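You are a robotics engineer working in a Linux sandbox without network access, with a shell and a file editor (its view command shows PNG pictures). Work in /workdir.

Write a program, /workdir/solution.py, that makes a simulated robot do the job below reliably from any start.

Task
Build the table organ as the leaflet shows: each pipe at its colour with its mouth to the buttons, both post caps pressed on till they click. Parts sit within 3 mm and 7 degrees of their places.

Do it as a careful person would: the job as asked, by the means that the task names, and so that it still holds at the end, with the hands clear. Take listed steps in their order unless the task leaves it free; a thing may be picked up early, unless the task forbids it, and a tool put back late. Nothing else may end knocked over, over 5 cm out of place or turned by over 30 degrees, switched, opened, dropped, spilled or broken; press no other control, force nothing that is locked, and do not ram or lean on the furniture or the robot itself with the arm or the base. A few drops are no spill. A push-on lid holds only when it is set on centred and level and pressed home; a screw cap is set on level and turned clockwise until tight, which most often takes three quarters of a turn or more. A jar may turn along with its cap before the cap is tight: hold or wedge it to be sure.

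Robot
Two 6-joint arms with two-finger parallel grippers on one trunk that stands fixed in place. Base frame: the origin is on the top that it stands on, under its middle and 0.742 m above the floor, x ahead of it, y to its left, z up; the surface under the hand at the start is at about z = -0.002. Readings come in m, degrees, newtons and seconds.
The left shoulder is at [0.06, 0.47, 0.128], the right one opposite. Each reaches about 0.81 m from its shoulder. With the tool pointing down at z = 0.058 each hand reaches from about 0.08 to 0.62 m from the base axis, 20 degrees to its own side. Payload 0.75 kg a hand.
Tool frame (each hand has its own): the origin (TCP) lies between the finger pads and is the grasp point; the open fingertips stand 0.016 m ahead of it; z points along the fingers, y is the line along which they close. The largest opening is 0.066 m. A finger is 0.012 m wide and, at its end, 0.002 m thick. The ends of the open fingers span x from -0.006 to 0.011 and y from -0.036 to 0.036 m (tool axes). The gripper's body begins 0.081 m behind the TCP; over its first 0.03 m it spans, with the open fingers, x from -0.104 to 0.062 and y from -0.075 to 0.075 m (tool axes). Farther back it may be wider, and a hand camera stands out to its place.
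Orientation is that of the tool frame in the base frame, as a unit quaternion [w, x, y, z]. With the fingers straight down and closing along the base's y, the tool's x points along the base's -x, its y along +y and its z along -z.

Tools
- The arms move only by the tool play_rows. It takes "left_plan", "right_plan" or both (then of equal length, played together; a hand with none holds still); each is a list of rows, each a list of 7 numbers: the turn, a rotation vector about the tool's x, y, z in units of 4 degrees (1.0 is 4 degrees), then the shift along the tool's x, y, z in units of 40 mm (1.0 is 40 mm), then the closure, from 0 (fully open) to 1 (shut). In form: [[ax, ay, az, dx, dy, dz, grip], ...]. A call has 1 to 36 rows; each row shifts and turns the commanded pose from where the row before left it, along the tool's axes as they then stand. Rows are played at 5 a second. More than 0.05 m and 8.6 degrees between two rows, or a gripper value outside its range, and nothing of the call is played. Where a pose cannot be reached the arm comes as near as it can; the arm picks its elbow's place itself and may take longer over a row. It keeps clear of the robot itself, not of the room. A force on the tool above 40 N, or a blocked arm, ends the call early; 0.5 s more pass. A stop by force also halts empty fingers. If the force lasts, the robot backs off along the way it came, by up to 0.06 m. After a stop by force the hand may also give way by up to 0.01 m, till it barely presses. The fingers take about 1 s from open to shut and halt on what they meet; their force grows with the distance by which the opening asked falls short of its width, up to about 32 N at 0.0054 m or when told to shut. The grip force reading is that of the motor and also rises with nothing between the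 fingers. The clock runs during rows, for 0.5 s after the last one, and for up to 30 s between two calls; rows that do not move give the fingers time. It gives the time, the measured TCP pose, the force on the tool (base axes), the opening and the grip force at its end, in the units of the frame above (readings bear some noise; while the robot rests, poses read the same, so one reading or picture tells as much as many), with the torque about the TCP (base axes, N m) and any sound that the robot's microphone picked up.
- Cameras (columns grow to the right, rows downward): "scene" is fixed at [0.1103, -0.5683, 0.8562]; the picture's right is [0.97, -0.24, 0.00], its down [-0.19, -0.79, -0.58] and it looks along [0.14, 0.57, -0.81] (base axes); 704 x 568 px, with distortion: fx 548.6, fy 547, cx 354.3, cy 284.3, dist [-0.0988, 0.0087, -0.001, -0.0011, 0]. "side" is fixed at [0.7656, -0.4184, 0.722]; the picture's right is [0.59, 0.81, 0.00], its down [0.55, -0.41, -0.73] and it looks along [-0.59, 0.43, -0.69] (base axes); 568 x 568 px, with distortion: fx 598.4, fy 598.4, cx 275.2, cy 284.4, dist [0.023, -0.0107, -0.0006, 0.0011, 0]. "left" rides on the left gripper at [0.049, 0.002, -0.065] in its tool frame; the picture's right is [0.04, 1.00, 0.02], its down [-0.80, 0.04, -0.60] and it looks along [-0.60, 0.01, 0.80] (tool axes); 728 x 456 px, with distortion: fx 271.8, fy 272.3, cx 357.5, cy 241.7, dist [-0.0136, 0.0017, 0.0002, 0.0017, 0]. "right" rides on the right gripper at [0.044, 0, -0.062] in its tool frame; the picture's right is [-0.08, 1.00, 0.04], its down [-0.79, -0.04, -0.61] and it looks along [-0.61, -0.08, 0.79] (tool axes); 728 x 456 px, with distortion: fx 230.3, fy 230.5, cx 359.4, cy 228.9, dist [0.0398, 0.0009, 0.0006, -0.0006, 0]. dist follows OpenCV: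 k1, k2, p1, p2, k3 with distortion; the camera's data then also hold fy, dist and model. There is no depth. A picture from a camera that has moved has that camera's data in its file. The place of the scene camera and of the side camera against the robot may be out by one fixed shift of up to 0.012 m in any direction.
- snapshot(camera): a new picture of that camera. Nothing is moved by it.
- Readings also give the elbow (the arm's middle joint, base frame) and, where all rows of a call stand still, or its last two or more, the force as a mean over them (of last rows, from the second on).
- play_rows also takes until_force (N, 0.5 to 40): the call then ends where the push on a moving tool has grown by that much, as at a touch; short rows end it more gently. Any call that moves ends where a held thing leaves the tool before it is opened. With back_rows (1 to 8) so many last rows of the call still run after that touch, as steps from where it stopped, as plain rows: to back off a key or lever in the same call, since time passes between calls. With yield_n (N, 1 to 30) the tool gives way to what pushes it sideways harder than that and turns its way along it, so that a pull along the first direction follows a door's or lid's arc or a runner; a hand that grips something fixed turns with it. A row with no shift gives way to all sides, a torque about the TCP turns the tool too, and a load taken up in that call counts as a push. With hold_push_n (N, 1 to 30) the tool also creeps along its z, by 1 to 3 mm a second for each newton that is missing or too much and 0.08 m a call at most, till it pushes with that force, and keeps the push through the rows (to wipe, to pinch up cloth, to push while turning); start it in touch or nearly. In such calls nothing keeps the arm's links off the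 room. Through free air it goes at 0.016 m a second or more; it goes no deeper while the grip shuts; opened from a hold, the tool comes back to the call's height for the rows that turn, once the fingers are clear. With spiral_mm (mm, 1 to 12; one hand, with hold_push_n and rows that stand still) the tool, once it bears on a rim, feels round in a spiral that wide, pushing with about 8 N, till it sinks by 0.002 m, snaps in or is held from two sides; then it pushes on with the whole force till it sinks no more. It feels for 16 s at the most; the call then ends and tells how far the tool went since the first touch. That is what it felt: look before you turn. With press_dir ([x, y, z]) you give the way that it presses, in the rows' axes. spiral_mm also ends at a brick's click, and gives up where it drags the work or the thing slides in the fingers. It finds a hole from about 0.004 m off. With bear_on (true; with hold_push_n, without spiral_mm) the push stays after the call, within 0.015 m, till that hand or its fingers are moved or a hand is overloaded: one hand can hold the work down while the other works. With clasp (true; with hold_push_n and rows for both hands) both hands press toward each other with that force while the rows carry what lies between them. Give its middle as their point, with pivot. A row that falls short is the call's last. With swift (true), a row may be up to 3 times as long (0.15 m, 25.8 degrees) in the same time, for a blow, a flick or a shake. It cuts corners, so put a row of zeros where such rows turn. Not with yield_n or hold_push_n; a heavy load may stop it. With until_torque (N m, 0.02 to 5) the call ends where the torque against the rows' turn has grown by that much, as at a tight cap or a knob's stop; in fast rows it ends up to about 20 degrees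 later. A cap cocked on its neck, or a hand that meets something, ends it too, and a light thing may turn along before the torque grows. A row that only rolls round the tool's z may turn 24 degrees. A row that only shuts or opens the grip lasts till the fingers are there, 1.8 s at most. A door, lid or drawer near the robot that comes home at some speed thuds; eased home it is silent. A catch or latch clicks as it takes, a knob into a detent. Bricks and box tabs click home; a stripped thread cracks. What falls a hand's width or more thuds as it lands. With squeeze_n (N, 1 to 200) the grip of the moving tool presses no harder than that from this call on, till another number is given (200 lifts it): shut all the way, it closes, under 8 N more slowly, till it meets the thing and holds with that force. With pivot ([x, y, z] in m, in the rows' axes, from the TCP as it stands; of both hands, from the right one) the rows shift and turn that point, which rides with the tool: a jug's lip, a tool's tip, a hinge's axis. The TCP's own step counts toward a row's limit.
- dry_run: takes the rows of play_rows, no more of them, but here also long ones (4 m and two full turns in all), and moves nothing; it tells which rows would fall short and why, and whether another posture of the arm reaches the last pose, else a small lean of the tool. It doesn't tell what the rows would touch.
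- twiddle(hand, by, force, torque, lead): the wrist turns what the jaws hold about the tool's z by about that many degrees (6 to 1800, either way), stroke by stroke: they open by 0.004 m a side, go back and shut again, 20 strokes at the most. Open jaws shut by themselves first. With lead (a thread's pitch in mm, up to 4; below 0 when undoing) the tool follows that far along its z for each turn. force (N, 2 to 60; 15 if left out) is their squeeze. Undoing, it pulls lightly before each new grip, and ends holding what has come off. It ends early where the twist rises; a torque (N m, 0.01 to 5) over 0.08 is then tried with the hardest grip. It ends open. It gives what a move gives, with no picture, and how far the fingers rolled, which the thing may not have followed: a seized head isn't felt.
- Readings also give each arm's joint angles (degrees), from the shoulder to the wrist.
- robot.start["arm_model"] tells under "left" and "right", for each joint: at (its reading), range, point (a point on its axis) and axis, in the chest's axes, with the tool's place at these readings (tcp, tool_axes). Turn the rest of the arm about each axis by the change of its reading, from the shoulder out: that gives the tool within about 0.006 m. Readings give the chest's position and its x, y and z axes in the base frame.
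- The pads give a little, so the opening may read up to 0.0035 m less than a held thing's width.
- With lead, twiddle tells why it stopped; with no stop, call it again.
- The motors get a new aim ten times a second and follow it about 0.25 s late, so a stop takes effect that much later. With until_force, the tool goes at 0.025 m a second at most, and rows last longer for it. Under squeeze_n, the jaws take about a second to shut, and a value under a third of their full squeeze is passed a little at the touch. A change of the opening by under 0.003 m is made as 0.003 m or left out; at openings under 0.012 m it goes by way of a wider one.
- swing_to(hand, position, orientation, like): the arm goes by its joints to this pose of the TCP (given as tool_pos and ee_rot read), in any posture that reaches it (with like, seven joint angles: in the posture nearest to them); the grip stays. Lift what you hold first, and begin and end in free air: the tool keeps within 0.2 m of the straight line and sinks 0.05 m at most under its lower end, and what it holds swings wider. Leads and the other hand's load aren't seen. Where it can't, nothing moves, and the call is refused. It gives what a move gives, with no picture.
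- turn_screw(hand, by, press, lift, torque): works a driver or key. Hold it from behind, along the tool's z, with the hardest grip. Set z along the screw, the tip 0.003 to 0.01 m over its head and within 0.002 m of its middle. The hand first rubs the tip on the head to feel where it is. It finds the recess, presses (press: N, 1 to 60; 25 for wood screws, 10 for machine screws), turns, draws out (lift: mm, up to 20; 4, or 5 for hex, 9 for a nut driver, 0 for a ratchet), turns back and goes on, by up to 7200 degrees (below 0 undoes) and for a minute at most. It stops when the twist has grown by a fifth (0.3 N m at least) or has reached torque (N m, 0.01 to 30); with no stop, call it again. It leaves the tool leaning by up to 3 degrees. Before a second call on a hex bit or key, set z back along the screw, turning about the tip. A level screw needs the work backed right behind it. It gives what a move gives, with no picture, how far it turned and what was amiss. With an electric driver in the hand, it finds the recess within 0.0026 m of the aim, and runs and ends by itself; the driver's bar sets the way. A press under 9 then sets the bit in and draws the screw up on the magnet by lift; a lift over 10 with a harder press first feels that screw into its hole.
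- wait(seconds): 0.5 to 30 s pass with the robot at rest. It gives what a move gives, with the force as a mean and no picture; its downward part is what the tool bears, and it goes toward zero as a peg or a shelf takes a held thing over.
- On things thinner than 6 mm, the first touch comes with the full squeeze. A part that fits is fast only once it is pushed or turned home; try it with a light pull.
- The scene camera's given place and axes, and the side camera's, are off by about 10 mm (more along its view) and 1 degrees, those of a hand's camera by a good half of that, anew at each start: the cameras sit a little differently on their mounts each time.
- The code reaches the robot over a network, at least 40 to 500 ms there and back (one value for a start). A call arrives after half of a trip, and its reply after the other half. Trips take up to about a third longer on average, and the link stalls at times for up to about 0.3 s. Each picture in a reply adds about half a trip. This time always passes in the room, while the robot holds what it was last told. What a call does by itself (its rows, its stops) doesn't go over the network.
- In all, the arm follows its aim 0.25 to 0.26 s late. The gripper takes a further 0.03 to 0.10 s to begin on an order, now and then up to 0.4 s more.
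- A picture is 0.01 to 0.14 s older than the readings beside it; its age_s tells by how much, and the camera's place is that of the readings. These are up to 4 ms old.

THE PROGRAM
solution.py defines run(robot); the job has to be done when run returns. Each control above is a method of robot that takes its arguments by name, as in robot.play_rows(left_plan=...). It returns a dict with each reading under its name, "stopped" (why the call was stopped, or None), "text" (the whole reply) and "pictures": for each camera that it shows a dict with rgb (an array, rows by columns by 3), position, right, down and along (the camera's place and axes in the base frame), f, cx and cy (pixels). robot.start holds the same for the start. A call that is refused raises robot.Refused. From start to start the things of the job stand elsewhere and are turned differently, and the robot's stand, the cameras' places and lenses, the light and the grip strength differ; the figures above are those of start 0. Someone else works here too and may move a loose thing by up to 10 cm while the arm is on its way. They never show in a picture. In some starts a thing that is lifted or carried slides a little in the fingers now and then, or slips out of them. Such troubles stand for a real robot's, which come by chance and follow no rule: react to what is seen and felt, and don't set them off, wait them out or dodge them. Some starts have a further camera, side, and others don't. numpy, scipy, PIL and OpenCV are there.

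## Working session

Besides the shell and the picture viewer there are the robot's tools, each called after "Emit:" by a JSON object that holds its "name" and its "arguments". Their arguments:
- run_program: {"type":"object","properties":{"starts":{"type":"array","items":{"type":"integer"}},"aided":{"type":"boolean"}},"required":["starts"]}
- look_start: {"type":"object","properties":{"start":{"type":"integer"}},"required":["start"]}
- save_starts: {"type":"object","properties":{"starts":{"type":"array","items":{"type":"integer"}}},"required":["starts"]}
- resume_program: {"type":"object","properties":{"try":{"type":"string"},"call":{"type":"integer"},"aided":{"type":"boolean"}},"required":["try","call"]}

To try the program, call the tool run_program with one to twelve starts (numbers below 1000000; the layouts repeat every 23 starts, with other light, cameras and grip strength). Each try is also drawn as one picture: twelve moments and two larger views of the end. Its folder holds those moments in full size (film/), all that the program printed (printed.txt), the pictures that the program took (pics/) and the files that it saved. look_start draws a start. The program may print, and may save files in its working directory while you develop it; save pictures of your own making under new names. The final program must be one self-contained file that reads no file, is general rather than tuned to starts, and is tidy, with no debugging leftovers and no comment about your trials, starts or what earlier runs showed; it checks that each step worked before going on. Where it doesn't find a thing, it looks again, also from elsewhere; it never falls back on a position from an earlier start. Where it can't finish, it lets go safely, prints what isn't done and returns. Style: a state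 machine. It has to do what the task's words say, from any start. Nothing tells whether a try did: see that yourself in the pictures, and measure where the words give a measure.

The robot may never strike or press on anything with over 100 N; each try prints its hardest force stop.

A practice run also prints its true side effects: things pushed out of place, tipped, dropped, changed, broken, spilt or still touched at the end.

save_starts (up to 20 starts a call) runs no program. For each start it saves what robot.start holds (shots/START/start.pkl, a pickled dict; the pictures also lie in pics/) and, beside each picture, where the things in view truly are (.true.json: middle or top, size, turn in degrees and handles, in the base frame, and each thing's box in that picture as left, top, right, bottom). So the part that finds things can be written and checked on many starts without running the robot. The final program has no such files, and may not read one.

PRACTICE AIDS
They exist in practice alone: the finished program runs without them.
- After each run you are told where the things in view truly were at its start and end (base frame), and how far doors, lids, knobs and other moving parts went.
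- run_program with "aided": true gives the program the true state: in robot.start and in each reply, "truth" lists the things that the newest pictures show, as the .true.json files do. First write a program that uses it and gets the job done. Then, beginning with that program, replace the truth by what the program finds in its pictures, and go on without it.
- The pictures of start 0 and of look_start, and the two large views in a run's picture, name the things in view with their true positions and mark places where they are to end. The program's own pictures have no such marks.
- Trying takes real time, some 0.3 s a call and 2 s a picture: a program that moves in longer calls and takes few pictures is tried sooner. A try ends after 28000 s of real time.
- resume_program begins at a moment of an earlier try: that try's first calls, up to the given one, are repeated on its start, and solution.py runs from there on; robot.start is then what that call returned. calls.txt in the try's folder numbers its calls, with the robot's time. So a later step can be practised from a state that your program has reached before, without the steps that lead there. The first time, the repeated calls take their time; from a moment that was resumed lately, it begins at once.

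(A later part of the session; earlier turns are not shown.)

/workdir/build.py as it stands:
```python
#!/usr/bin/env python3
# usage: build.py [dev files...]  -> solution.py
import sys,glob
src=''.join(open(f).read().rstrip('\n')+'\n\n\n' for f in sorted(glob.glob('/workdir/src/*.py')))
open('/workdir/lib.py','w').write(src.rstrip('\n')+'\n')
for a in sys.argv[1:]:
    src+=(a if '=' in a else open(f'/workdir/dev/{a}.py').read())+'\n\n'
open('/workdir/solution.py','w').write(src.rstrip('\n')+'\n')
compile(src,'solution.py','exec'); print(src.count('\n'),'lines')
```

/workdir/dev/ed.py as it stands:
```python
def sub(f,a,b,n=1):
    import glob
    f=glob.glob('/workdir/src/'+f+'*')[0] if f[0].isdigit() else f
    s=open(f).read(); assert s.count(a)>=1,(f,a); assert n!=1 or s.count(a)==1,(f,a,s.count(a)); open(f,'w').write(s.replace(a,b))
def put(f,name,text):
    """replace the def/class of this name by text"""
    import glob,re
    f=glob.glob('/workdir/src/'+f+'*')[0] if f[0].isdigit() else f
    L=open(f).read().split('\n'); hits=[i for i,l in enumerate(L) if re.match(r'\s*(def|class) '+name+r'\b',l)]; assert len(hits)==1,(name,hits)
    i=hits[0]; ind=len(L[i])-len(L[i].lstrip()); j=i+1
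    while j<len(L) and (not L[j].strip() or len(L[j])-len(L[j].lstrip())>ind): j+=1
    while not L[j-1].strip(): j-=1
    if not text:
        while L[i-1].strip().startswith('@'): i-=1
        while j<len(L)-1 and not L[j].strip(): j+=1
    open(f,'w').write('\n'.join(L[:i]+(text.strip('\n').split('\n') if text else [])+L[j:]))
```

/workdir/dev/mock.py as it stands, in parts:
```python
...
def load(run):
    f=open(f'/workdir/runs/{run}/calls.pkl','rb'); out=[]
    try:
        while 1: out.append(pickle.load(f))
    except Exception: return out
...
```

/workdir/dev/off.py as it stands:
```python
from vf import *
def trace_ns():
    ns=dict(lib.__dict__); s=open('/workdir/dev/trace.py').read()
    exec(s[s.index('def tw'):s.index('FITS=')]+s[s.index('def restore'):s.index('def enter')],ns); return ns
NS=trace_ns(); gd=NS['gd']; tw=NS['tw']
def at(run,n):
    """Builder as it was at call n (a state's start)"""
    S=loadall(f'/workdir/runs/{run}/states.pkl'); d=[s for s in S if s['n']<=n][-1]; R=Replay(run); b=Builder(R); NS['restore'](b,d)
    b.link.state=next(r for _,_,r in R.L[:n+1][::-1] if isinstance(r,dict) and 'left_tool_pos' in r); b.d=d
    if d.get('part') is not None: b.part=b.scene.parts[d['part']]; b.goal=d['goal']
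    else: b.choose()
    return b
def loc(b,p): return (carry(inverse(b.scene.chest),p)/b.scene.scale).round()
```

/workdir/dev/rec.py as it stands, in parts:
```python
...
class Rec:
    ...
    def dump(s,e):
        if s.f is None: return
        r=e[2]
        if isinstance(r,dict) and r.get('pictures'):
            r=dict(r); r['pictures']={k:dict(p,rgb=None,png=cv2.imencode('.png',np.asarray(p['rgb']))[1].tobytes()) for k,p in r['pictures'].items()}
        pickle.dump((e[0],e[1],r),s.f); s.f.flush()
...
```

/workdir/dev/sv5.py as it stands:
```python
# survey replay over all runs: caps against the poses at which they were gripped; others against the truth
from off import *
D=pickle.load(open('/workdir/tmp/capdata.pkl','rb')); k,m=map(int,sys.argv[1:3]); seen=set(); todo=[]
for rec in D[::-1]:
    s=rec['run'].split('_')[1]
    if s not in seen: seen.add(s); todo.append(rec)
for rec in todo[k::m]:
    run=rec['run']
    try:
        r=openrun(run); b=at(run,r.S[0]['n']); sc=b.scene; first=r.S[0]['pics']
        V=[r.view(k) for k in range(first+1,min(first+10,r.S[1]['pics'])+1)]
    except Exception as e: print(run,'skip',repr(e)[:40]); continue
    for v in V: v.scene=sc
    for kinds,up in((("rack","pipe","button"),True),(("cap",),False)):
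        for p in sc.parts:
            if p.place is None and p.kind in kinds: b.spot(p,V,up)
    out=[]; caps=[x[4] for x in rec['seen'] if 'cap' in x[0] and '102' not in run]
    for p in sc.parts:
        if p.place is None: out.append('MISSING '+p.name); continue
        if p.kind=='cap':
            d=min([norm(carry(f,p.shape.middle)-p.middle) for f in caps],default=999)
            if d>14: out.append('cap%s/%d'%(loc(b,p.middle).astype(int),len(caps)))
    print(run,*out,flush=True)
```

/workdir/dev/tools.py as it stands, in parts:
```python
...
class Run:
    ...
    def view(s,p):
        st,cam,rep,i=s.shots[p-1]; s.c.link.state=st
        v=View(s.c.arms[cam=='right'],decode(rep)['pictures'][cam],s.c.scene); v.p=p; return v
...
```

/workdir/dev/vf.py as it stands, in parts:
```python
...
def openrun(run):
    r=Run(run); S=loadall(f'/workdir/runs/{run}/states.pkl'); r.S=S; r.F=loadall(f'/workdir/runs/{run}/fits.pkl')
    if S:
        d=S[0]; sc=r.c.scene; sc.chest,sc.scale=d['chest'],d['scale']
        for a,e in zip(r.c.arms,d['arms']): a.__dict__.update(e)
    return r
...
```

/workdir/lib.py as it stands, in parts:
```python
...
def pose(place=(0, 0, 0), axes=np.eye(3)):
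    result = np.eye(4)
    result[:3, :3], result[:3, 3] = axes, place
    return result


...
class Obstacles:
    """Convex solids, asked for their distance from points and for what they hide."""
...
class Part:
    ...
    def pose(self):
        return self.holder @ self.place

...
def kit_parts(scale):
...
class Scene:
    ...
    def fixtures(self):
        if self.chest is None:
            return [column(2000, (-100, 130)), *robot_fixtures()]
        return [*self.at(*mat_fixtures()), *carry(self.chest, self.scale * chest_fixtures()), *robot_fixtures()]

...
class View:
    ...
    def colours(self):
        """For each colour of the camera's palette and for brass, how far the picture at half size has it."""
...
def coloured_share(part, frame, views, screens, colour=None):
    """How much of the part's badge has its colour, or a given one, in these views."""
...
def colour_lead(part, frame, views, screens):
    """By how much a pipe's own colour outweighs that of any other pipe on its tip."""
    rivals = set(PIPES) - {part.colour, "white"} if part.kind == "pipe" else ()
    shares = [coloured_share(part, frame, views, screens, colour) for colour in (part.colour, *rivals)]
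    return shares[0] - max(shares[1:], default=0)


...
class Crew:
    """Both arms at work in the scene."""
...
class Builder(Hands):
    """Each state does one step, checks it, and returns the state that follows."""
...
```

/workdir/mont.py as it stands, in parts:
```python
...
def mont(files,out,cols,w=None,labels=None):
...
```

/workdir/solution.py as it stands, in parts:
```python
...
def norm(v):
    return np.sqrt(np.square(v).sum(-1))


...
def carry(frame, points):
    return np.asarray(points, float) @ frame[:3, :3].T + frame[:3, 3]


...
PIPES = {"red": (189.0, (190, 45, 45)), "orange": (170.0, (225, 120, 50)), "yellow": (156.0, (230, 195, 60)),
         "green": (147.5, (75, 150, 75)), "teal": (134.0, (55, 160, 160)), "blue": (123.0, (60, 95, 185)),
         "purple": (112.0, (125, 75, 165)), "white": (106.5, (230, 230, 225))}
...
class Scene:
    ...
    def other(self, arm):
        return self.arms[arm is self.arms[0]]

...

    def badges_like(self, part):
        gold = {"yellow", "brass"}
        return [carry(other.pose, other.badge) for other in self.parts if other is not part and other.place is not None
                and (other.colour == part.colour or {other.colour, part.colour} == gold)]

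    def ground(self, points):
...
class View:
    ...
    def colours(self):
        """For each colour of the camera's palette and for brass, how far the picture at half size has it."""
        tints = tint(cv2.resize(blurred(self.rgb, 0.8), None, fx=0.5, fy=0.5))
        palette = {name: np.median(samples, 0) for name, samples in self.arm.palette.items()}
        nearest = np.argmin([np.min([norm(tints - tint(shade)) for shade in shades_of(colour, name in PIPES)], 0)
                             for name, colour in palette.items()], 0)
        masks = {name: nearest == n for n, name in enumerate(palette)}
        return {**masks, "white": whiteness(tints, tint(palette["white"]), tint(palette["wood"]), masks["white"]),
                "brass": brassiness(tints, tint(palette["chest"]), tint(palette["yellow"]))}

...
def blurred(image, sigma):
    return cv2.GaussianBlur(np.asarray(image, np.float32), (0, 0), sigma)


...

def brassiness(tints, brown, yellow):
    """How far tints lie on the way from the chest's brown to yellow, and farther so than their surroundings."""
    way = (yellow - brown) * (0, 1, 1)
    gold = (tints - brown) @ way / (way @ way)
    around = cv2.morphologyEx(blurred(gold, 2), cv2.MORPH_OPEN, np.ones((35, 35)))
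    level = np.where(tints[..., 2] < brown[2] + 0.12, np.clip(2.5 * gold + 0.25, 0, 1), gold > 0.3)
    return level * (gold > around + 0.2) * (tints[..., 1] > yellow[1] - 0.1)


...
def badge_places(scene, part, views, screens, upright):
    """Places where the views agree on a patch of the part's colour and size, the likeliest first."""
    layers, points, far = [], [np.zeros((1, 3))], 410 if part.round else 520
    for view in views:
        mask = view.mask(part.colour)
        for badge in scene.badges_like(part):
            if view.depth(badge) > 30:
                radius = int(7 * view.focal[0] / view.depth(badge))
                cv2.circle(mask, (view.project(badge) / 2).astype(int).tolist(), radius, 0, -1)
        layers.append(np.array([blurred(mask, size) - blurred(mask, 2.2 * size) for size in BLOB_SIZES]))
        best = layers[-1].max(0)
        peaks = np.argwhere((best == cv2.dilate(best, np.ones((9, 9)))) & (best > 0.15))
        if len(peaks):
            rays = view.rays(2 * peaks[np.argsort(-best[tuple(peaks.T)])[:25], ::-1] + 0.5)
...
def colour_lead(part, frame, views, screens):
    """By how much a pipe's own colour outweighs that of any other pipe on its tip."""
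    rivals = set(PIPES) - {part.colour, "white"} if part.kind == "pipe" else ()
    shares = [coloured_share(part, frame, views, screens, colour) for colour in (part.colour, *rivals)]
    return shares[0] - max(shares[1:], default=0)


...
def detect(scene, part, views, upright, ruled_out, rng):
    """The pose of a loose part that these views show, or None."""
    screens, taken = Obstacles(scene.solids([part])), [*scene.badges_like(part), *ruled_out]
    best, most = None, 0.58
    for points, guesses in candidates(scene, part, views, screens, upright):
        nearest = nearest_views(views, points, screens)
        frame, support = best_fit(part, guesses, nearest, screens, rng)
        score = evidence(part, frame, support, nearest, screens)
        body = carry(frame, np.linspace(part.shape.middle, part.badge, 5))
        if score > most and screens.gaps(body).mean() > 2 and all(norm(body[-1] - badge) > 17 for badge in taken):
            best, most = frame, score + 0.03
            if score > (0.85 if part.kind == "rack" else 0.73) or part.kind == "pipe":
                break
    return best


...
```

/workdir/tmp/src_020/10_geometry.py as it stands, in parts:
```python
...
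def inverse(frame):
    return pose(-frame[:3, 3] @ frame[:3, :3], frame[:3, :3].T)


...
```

```bash
cd /workdir && cat > tmp/e.py <<'E'
from ed import *
put('50','brassiness','''def brassiness(tints, brown, yellow):
    """How far tints are more golden than the chest's brown, and than their surroundings."""
    gold = (tints - brown) @ (0, -0.5, -0.87) / norm((yellow - brown)[1:])
    around = cv2.morphologyEx(blurred(gold, 2), cv2.MORPH_OPEN, np.ones((35, 35)))
    return np.clip(2.5 * gold + 0.25, 0, 1) * ((gold > around + 0.2) & (tints[..., 1] > yellow[1] - 0.1)
                                               & (tints[..., 2] < brown[2] + 0.12))
''')
sub('30','''    def badges_like(self, part):
        gold = {"yellow", "brass"}
        return [carry(other.pose, other.badge) for other in self.parts if other is not part and other.place is not None
                and (other.colour == part.colour or {other.colour, part.colour} == gold)]
''','''    def badges(self, part, alike):
        """Where the badges of the other parts are, or only those of a like colour."""
        return [carry(other.pose, other.badge) for other in self.parts if other is not part and other.place is not None
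                and (not alike or other.colour == part.colour or {other.colour, part.colour} == {"yellow", "brass"})]
''')
sub('65','for badge in scene.badges_like(part):','for badge in scene.badges(part, alike=True):')
sub('65','[*scene.badges_like(part), *ruled_out]','[*scene.badges(part, alike=False), *ruled_out]')
sub('65','''    """By how much a pipe's own colour outweighs that of any other pipe on its tip."""
    rivals = set(PIPES) - {part.colour, "white"} if part.kind == "pipe" else ()
''','''    """By how much a part's own colour on its badge outweighs that of any part that it might be taken for."""
    rivals = {"rack": (), "cap": ["white"], "button": ["brass"], "pipe": set(PIPES) - {part.colour, "white"}}[part.kind]
''')
E
./py tmp/e.py; python3 build.py; awk 'length>120' solution.py; (time (./py dev/sv5.py 0 2 > tmp/new0.txt & ./py dev/sv5.py 1 2 > tmp/new1.txt; wait)) 2>&1 | tail -4; cat tmp/new?.txt | sort | awk 'NF>1' | cut -c1-130; cat tmp/new?.txt | wc -l
```

```text
2454 lines

real	6m16.694s
user	12m12.273s
sys	0m5.935s
018_start15 cap[-175  353  -39]/2
018_start19 cap[-210 -286  -29]/1
018_start3 MISSING white button
018_start5 MISSING white button
019_start11 MISSING white button
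019_start4 MISSING white button
019_start6 MISSING white button
022_start24 MISSING white button
023_start26 MISSING white button
023_start41 cap[-230  281  -44]/2
023_start47 MISSING white button
023_start57 cap[-248 -339  -43]/2
023_start64 cap[-231  278  -45]/2
024_start31 MISSING white button
025_start50 cap[-232 -331  -33]/2
025_start53 cap[-123  286  -31]/2 MISSING white button
027_start12 cap[-254  304  -43]/0 cap[-251 -325  -44]/0
027_start37 cap[-135  267  -37]/0 cap[-203 -296  -37]/0
027_start42 cap[-213 -283  -39]/0 cap[-240  294  -40]/0 MISSING white button
027_start46 cap[-151 -310  -36]/0 cap[-199  324  -32]/0
027_start63 cap[-205 -267  -30]/0 cap[-155  227  -39]/0
028_start69 cap[-151 -309  -37]/0 cap[-197  327  -26]/0 MISSING white button
028_start70 cap[-193  341  -34]/0 cap[-225 -309  -42]/0
028_start71 cap[-231  227  -44]/0 cap[-194 -338  -38]/0
028_start72 cap[-159  326  -37]/0 cap[-165 -331  -36]/0
029_start75 MISSING white button
029_start76 cap[-123  286  -29]/2
029_start80 cap[-249 -339  -47]/3 MISSING white button
029_start88 MISSING white button
030_start92 cap[-149 -310  -37]/0 cap[-204  327  -34]/0
030_start93 cap[-194  340  -34]/0 cap[-224 -308  -40]/0
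030_start94 cap[-231  227  -45]/0 cap[-191 -335  -25]/0
030_start95 cap[-161  325  -35]/0 cap[-166 -333  -32]/0
030_start96 cap[-238  327  -43]/0 cap[-233 -331  -37]/0
030_start97 cap[-214  234  -35]/0 cap[-200 -315  -33]/0
032_start102 cap[-137  329  -30]/0 cap[-151 -348  -27]/0
71
```

```bash
cd /workdir && cat > tmp/lead.py <<'E'
from off import *
D=pickle.load(open('/workdir/tmp/capdata.pkl','rb')); k,m=map(int,sys.argv[1:3]); out=[]
for rec in D[k::m]:
    if not rec['seen']: continue
    r=openrun(rec['run']); sc=r.c.scene; kit={p.name:p for p in kit_parts(sc.scale)}; scr=Obstacles(sc.fixtures())
    for name,side,k,px,fr in rec['seen']:
        v=r.view(k); p=kit[name]; o=kit['white button' if 'cap' in name else 'brass cap']
        if 'wood' not in v.arm.palette: continue
        out.append((name,coloured_share(p,fr,[v],scr),colour_lead(p,fr,[v],scr),colour_lead(o,fr@pose(p.badge-o.badge),[v],scr),rec['run'],k))
pickle.dump(out,open(f'/workdir/tmp/lead{sys.argv[1]}.pkl','wb'))
E
./py tmp/lead.py 0 2 & ./py tmp/lead.py 1 2; wait; cat > tmp/lead2.py <<'E'
from off import *
L=sum((pickle.load(open(f'/workdir/tmp/lead{k}.pkl','rb')) for k in (0,1)),[])
for name in('brass cap','white button'):
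    A=sorted([x for x in L if x[0]==name],key=lambda x:x[2]); M=np.array([x[1:4] for x in A]); print(name,len(A)); print(np.percentile(M,[0,1,5,50,95,99,100],axis=0).T)
    for x in A[:9]: print('  ',np.array(x[1:4]),x[4:])
E
./py tmp/lead2.py
```

```text
brass cap 199
[[ 0.    0.23  0.78  0.93  0.97  0.97  0.97]
 [-0.97 -0.01  0.73  0.93  0.97  0.97  0.97]
 [-0.97 -0.97 -0.97 -0.93 -0.73  0.01  0.97]]
   [ 0.   -0.97  0.97] ('032_start102', 47)
   [ 0.24 -0.39  0.39] ('020_start17', 60)
   [0. 0. 0.] ('021_start18', 68)
   [ 0.74  0.6  -0.6 ] ('016_start6', 78)
   [ 0.77  0.62 -0.62] ('016_start15', 59)
   [ 0.77  0.63 -0.63] ('029_start75', 74)
   [ 0.69  0.64 -0.64] ('023_start26', 72)
   [ 0.76  0.64 -0.64] ('016_start3', 57)
   [ 0.78  0.65 -0.65] ('023_start29', 59)
white button 585
[[ 0.16  0.43  0.62  0.97  0.97  0.97  0.97]
 [ 0.16  0.35  0.6   0.97  0.97  0.97  0.97]
 [-0.97 -0.97 -0.97 -0.97 -0.6  -0.35 -0.16]]
   [ 0.16  0.16 -0.16] ('023_start64', 187)
   [ 0.2   0.17 -0.17] ('019_start9', 250)
   [ 0.27  0.27 -0.27] ('029_start88', 258)
   [ 0.31  0.31 -0.31] ('025_start50', 220)
   [ 0.32  0.32 -0.32] ('025_start50', 190)
   [ 0.34  0.34 -0.34] ('018_start7', 247)
   [ 0.53  0.35 -0.35] ('025_start54', 190)
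   [ 0.61  0.41 -0.41] ('029_start88', 228)
   [ 0.45  0.45 -0.45] ('023_start64', 207)
```

```bash
cd /workdir && cat > tmp/vm.py <<'E'
from off import *
ims=[];lab=[]
for a in sys.argv[1:]:
    run,k=a.split(':'); r=openrun(run); v=r.view(int(k)); I=cv2.resize(np.ascontiguousarray(v.rgb[...,::-1]),None,fx=.5,fy=.5,interpolation=cv2.INTER_AREA)
    M=(I*0.3+np.float32(v.colours['brass'])[...,None]*(0,60,175)+np.float32(v.colours['white'])[...,None]*(175,100,0)).clip(0,255).astype(np.uint8)
    ims+=[I,M]; lab+=[a,'']
mont(ims,'/workdir/tmp/m.png',4,None,lab)
E
./py tmp/vm.py 020_start17:60 021_start18:68 032_start102:47 032_start102:36 016_start6:78 023_start64:187
```

```text
(no output)
```

View /workdir/tmp/m.png

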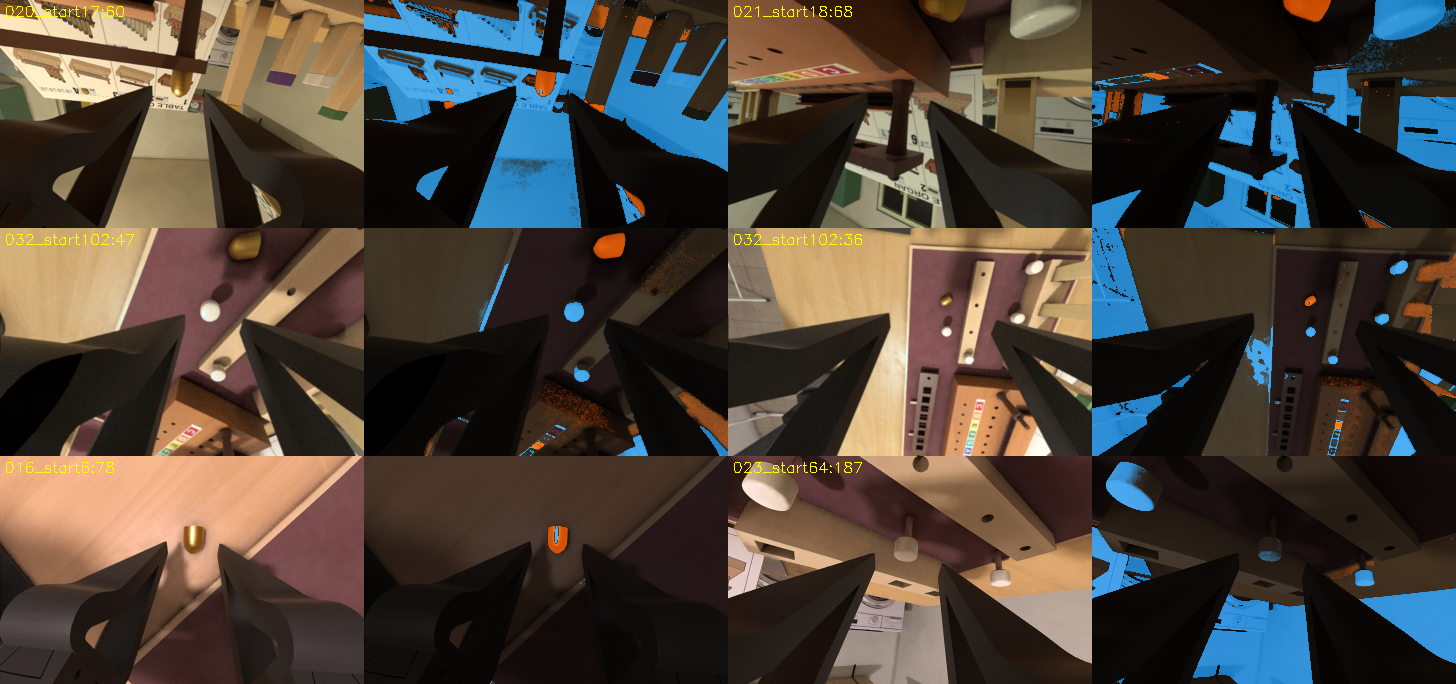

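```bash
cd /workdir && tail -32 dev/trace.py | cut -c1-260
```

```text
def _sight(r,b,s,p,v,*a): keep('sight',p,v,r.pose,r.support,s.scene); log('  sight',p.name,v.arm.side[0],v.p,r.support,r.count,r.change*r.spreads/leeway(1,1))
wrap(Hands,'sight',_sight)
def _conf(r,b,s,p,v): keep('confirm',p,v,p.pose,r,s.scene); log('confirm',r,p.middle-b[0],turn_of(p.pose@inverse(b[1]))/DEG,loc(s,p.pose))
wrap(Hands,'confirm',_conf,lambda s,p,v:(p.middle,p.pose))
def rel(seat,f):
    e=inverse(seat.frame)@f; return np.r_[carry(e,seat.lead)-seat.lead-seat.entry*Z,e[:2,2]/DEG,(np.arctan2(e[1,0]-e[0,1],e[0,0]+e[1,1])/DEG+90)%180-90]
def _meas(r,b,s,p,v,lm=None):
    seat=p.seat or s.seat
    if lm and r: log('measure','own' if v.arm is p.carrier else v.arm.side[0],rel(seat,p.pose),'d',(rel(seat,p.holder@p.clues[v.arm][0])-rel(seat,p.pose))[:3],'doubt',norm(p.doubt(seat.lead)))
    elif not r: log('measure',v.arm.side,'FAILED')
wrap(Hands,'measure',_meas)
wrap(Arm,'line',lambda r,b,s,goal,*a,**k:log('  line',s.side[0],'%.0f'%norm((goal-b)[:3,3]),'err(tool)',tw(inverse(goal)@s.tool)),lambda s,*a,**k:s.tool)
wrap(Hands,'seek_mouth',lambda r,b,s,p,e:p.kind=='pipe' and log('mouth',r,b,p.votes),lambda s,p,e:p.votes.copy())
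wrap(Scene,'shift',lambda r,b,s,m:log('board',tw(inverse(b)@s.chest)),lambda s,m:s.chest)
wrap(Arm,'feel',lambda r,b,s:log('feel moved',(s.tool-b)[:3,3],r),lambda s:s.tool)
FORCES=[]
wrap(Arm,'play',lambda r,b,s,c:FORCES.append(s.link.state[s.side+'_force']))
wrap(Arm,'press',lambda r,b,s,f:log('press',r,len(FORCES),max(FORCES,key=lambda f:f[2]),'moved',(s.tool-b)[:3,3]),lambda s,*a:FORCES.clear() or s.tool)
wrap(Arm,'travel',lambda r,b,s,c:log('  travel',s.side[0],len(c),(c[-1]/DEG).round(),'err',(s.tool-s.forward(c[-1]))[:3,3]))
wrap(Arm,'set_fingers',lambda r,b,s,o:o==0 and log('grip',s.side[0],s.opening))
def main(robot):
    b=Builder(robot)
    if 'RESUME' in globals():
        import base64,zlib
        restore(b,pickle.loads(zlib.decompress(base64.b64decode(RESUME)))); b.calibrate=b.choose
    if 'ORDER' in globals():
        ch=b.choose
        def choose(): b.seats.sort(key=lambda s:ORDER.index(s.kind[0]) if s.kind[0] in ORDER else 9); [setattr(s,'steps',999) for s in b.seats if s.kind[0] not in ORDER or s.name in globals().get('SKIP','')]; return ch()
        b.choose=choose
        if 'RESUME' in globals(): b.calibrate=choose
    if 'PAT' in globals(): Builder.PATIENCE=PAT
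    b.work()
```

```bash
cd /workdir && cat > dev/only_survey.py <<'E'
def _verdict(s):
    T=s.link.robot.start['truth']; out=[]; sc=s.scene
    for p in sc.parts:
        if p.place is None: out.append('MISSING '+p.name); continue
        l=(carry(inverse(sc.chest),p.middle)/sc.scale).round().astype(int)
        if p.kind=='cap': out.append('cap%s'%l); continue
        d=min([norm((1e3*np.array(x['centre'])-p.middle)[:2]) for x in T if p.kind in x['name'].split()[-1] and (p.kind!='pipe' or p.colour in x['name'])],default=99)
        if d>10: out.append('%s%s'%(p.name if p.kind!='button' else 'b',l))
    print(*out,'order ok' if s.calibration.order==list(PIPES) else s.calibration.order)
    return s.finish
Builder.choose=_verdict
_fin=Builder.finish
Crew_park=Crew.park
def _finish(s):
    s.seats=[s.seats[0]]; s.park=lambda arm:None
    return _fin(s)
Builder.finish=_finish
E
sed -n 1,32p dev/trace.py | cut -c1-220; python3 build.py rec trace only_survey "TMAX=900"
```

```text
def wrap(cls,name,after=None,before=None):
    f=getattr(cls,name)
    def g(*a,**k):
        b=before(*a,**k) if before else None
        try: r=f(*a,**k)
        except Setback as e:
            if not hasattr(e,'seen'): e.seen=1; log('SETBACK',name,e)
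            raise
        if after: after(r,b,*a,**k)
        return r
    g.__name__=name; setattr(cls,name,g)
def tw(f): t=twist_of(f); return np.r_[t[:3],t[3:]/DEG]
def gd(g):
    z=g.tool[:3,2]; return '%s(h%.0f p%.0f a%.0f)'%(g.arm.side[0],carry(g.tool,PAD)[2],np.arccos(np.clip(-z[2],-1,1))/DEG*(1 if g.tool[2,0]<=0 else -1),np.arctan2(-g.tool[0,1],g.tool[1,1])/DEG)
FITS=open('fits.pkl','wb'); STATES=open('states.pkl','wb')
def keep(tag,part,view,frame,support,scene): pickle.dump((tag,part.name,view.p,frame,support,np.float32(scene.solids([part]))),FITS); FITS.flush()
def snapstate(b):
    sc=b.scene; ix=lambda L,o:None if o is None else L.index(o)
    return dict(n=Rec.n,pics=Rec.pics,chest=sc.chest,slide=sc.slide,scale=sc.scale,pockets=sc.unknown_pockets,order=b.calibration.order,
      arms=[{k:(v if k!='palette' else {n:[np.median(s,0)] for n,s in v.items()}) if k!='lags' else v[-40:] for k,v in a.__dict__.items() if k not in('link','load','camera_skin')} for a in b.arms],
      parts=[(p.place,ix(b.arms,p.carrier),p.seat and p.seat.name,p.votes) for p in sc.parts],seat=b.seat and b.seat.name,last=b.last_seen,part=ix(sc.parts,b.part),goal=b.goal,homes={x.name:x.home for x in b.seats})
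def restore(b,d):
    sc=b.scene; sc.chest,sc.scale,sc.unknown_pockets,b.calibration.order=d['chest'],d['scale'],d.get('pockets',[]),d['order']; b.calibration.count=lambda arm:12; sc.slide=d.get('slide',np.eye(4))
    for a,e in zip(b.arms,d['arms']): a.__dict__.update(e)
    sc.furnish(); b.seats=kit_seats(sc,d['order']); b.last_seen=sc.at(0,0,0)
    for p,(pl,c,s,v) in zip(sc.parts,d['parts']):
        p.place,p.votes=pl,v
        if c is not None: p.carrier=b.arms[c]; p.pass_to(p.carrier); b.part=p
        if s is not None: p.seat=next(x for x in b.seats if x.name==s) if isinstance(s,str) else b.seats[s]; p.seat.part=p
    b.seat=next((x for x in b.seats if x.name==d['seat']),None) if 'seat' in d else next(x for x in b.seats if not x.part)
    for x in b.seats: x.home=d.get('homes',{}).get(x.name,True if x.part else x.home)
    if d.get('last') is not None: b.last_seen=d['last']
2589 lines
```

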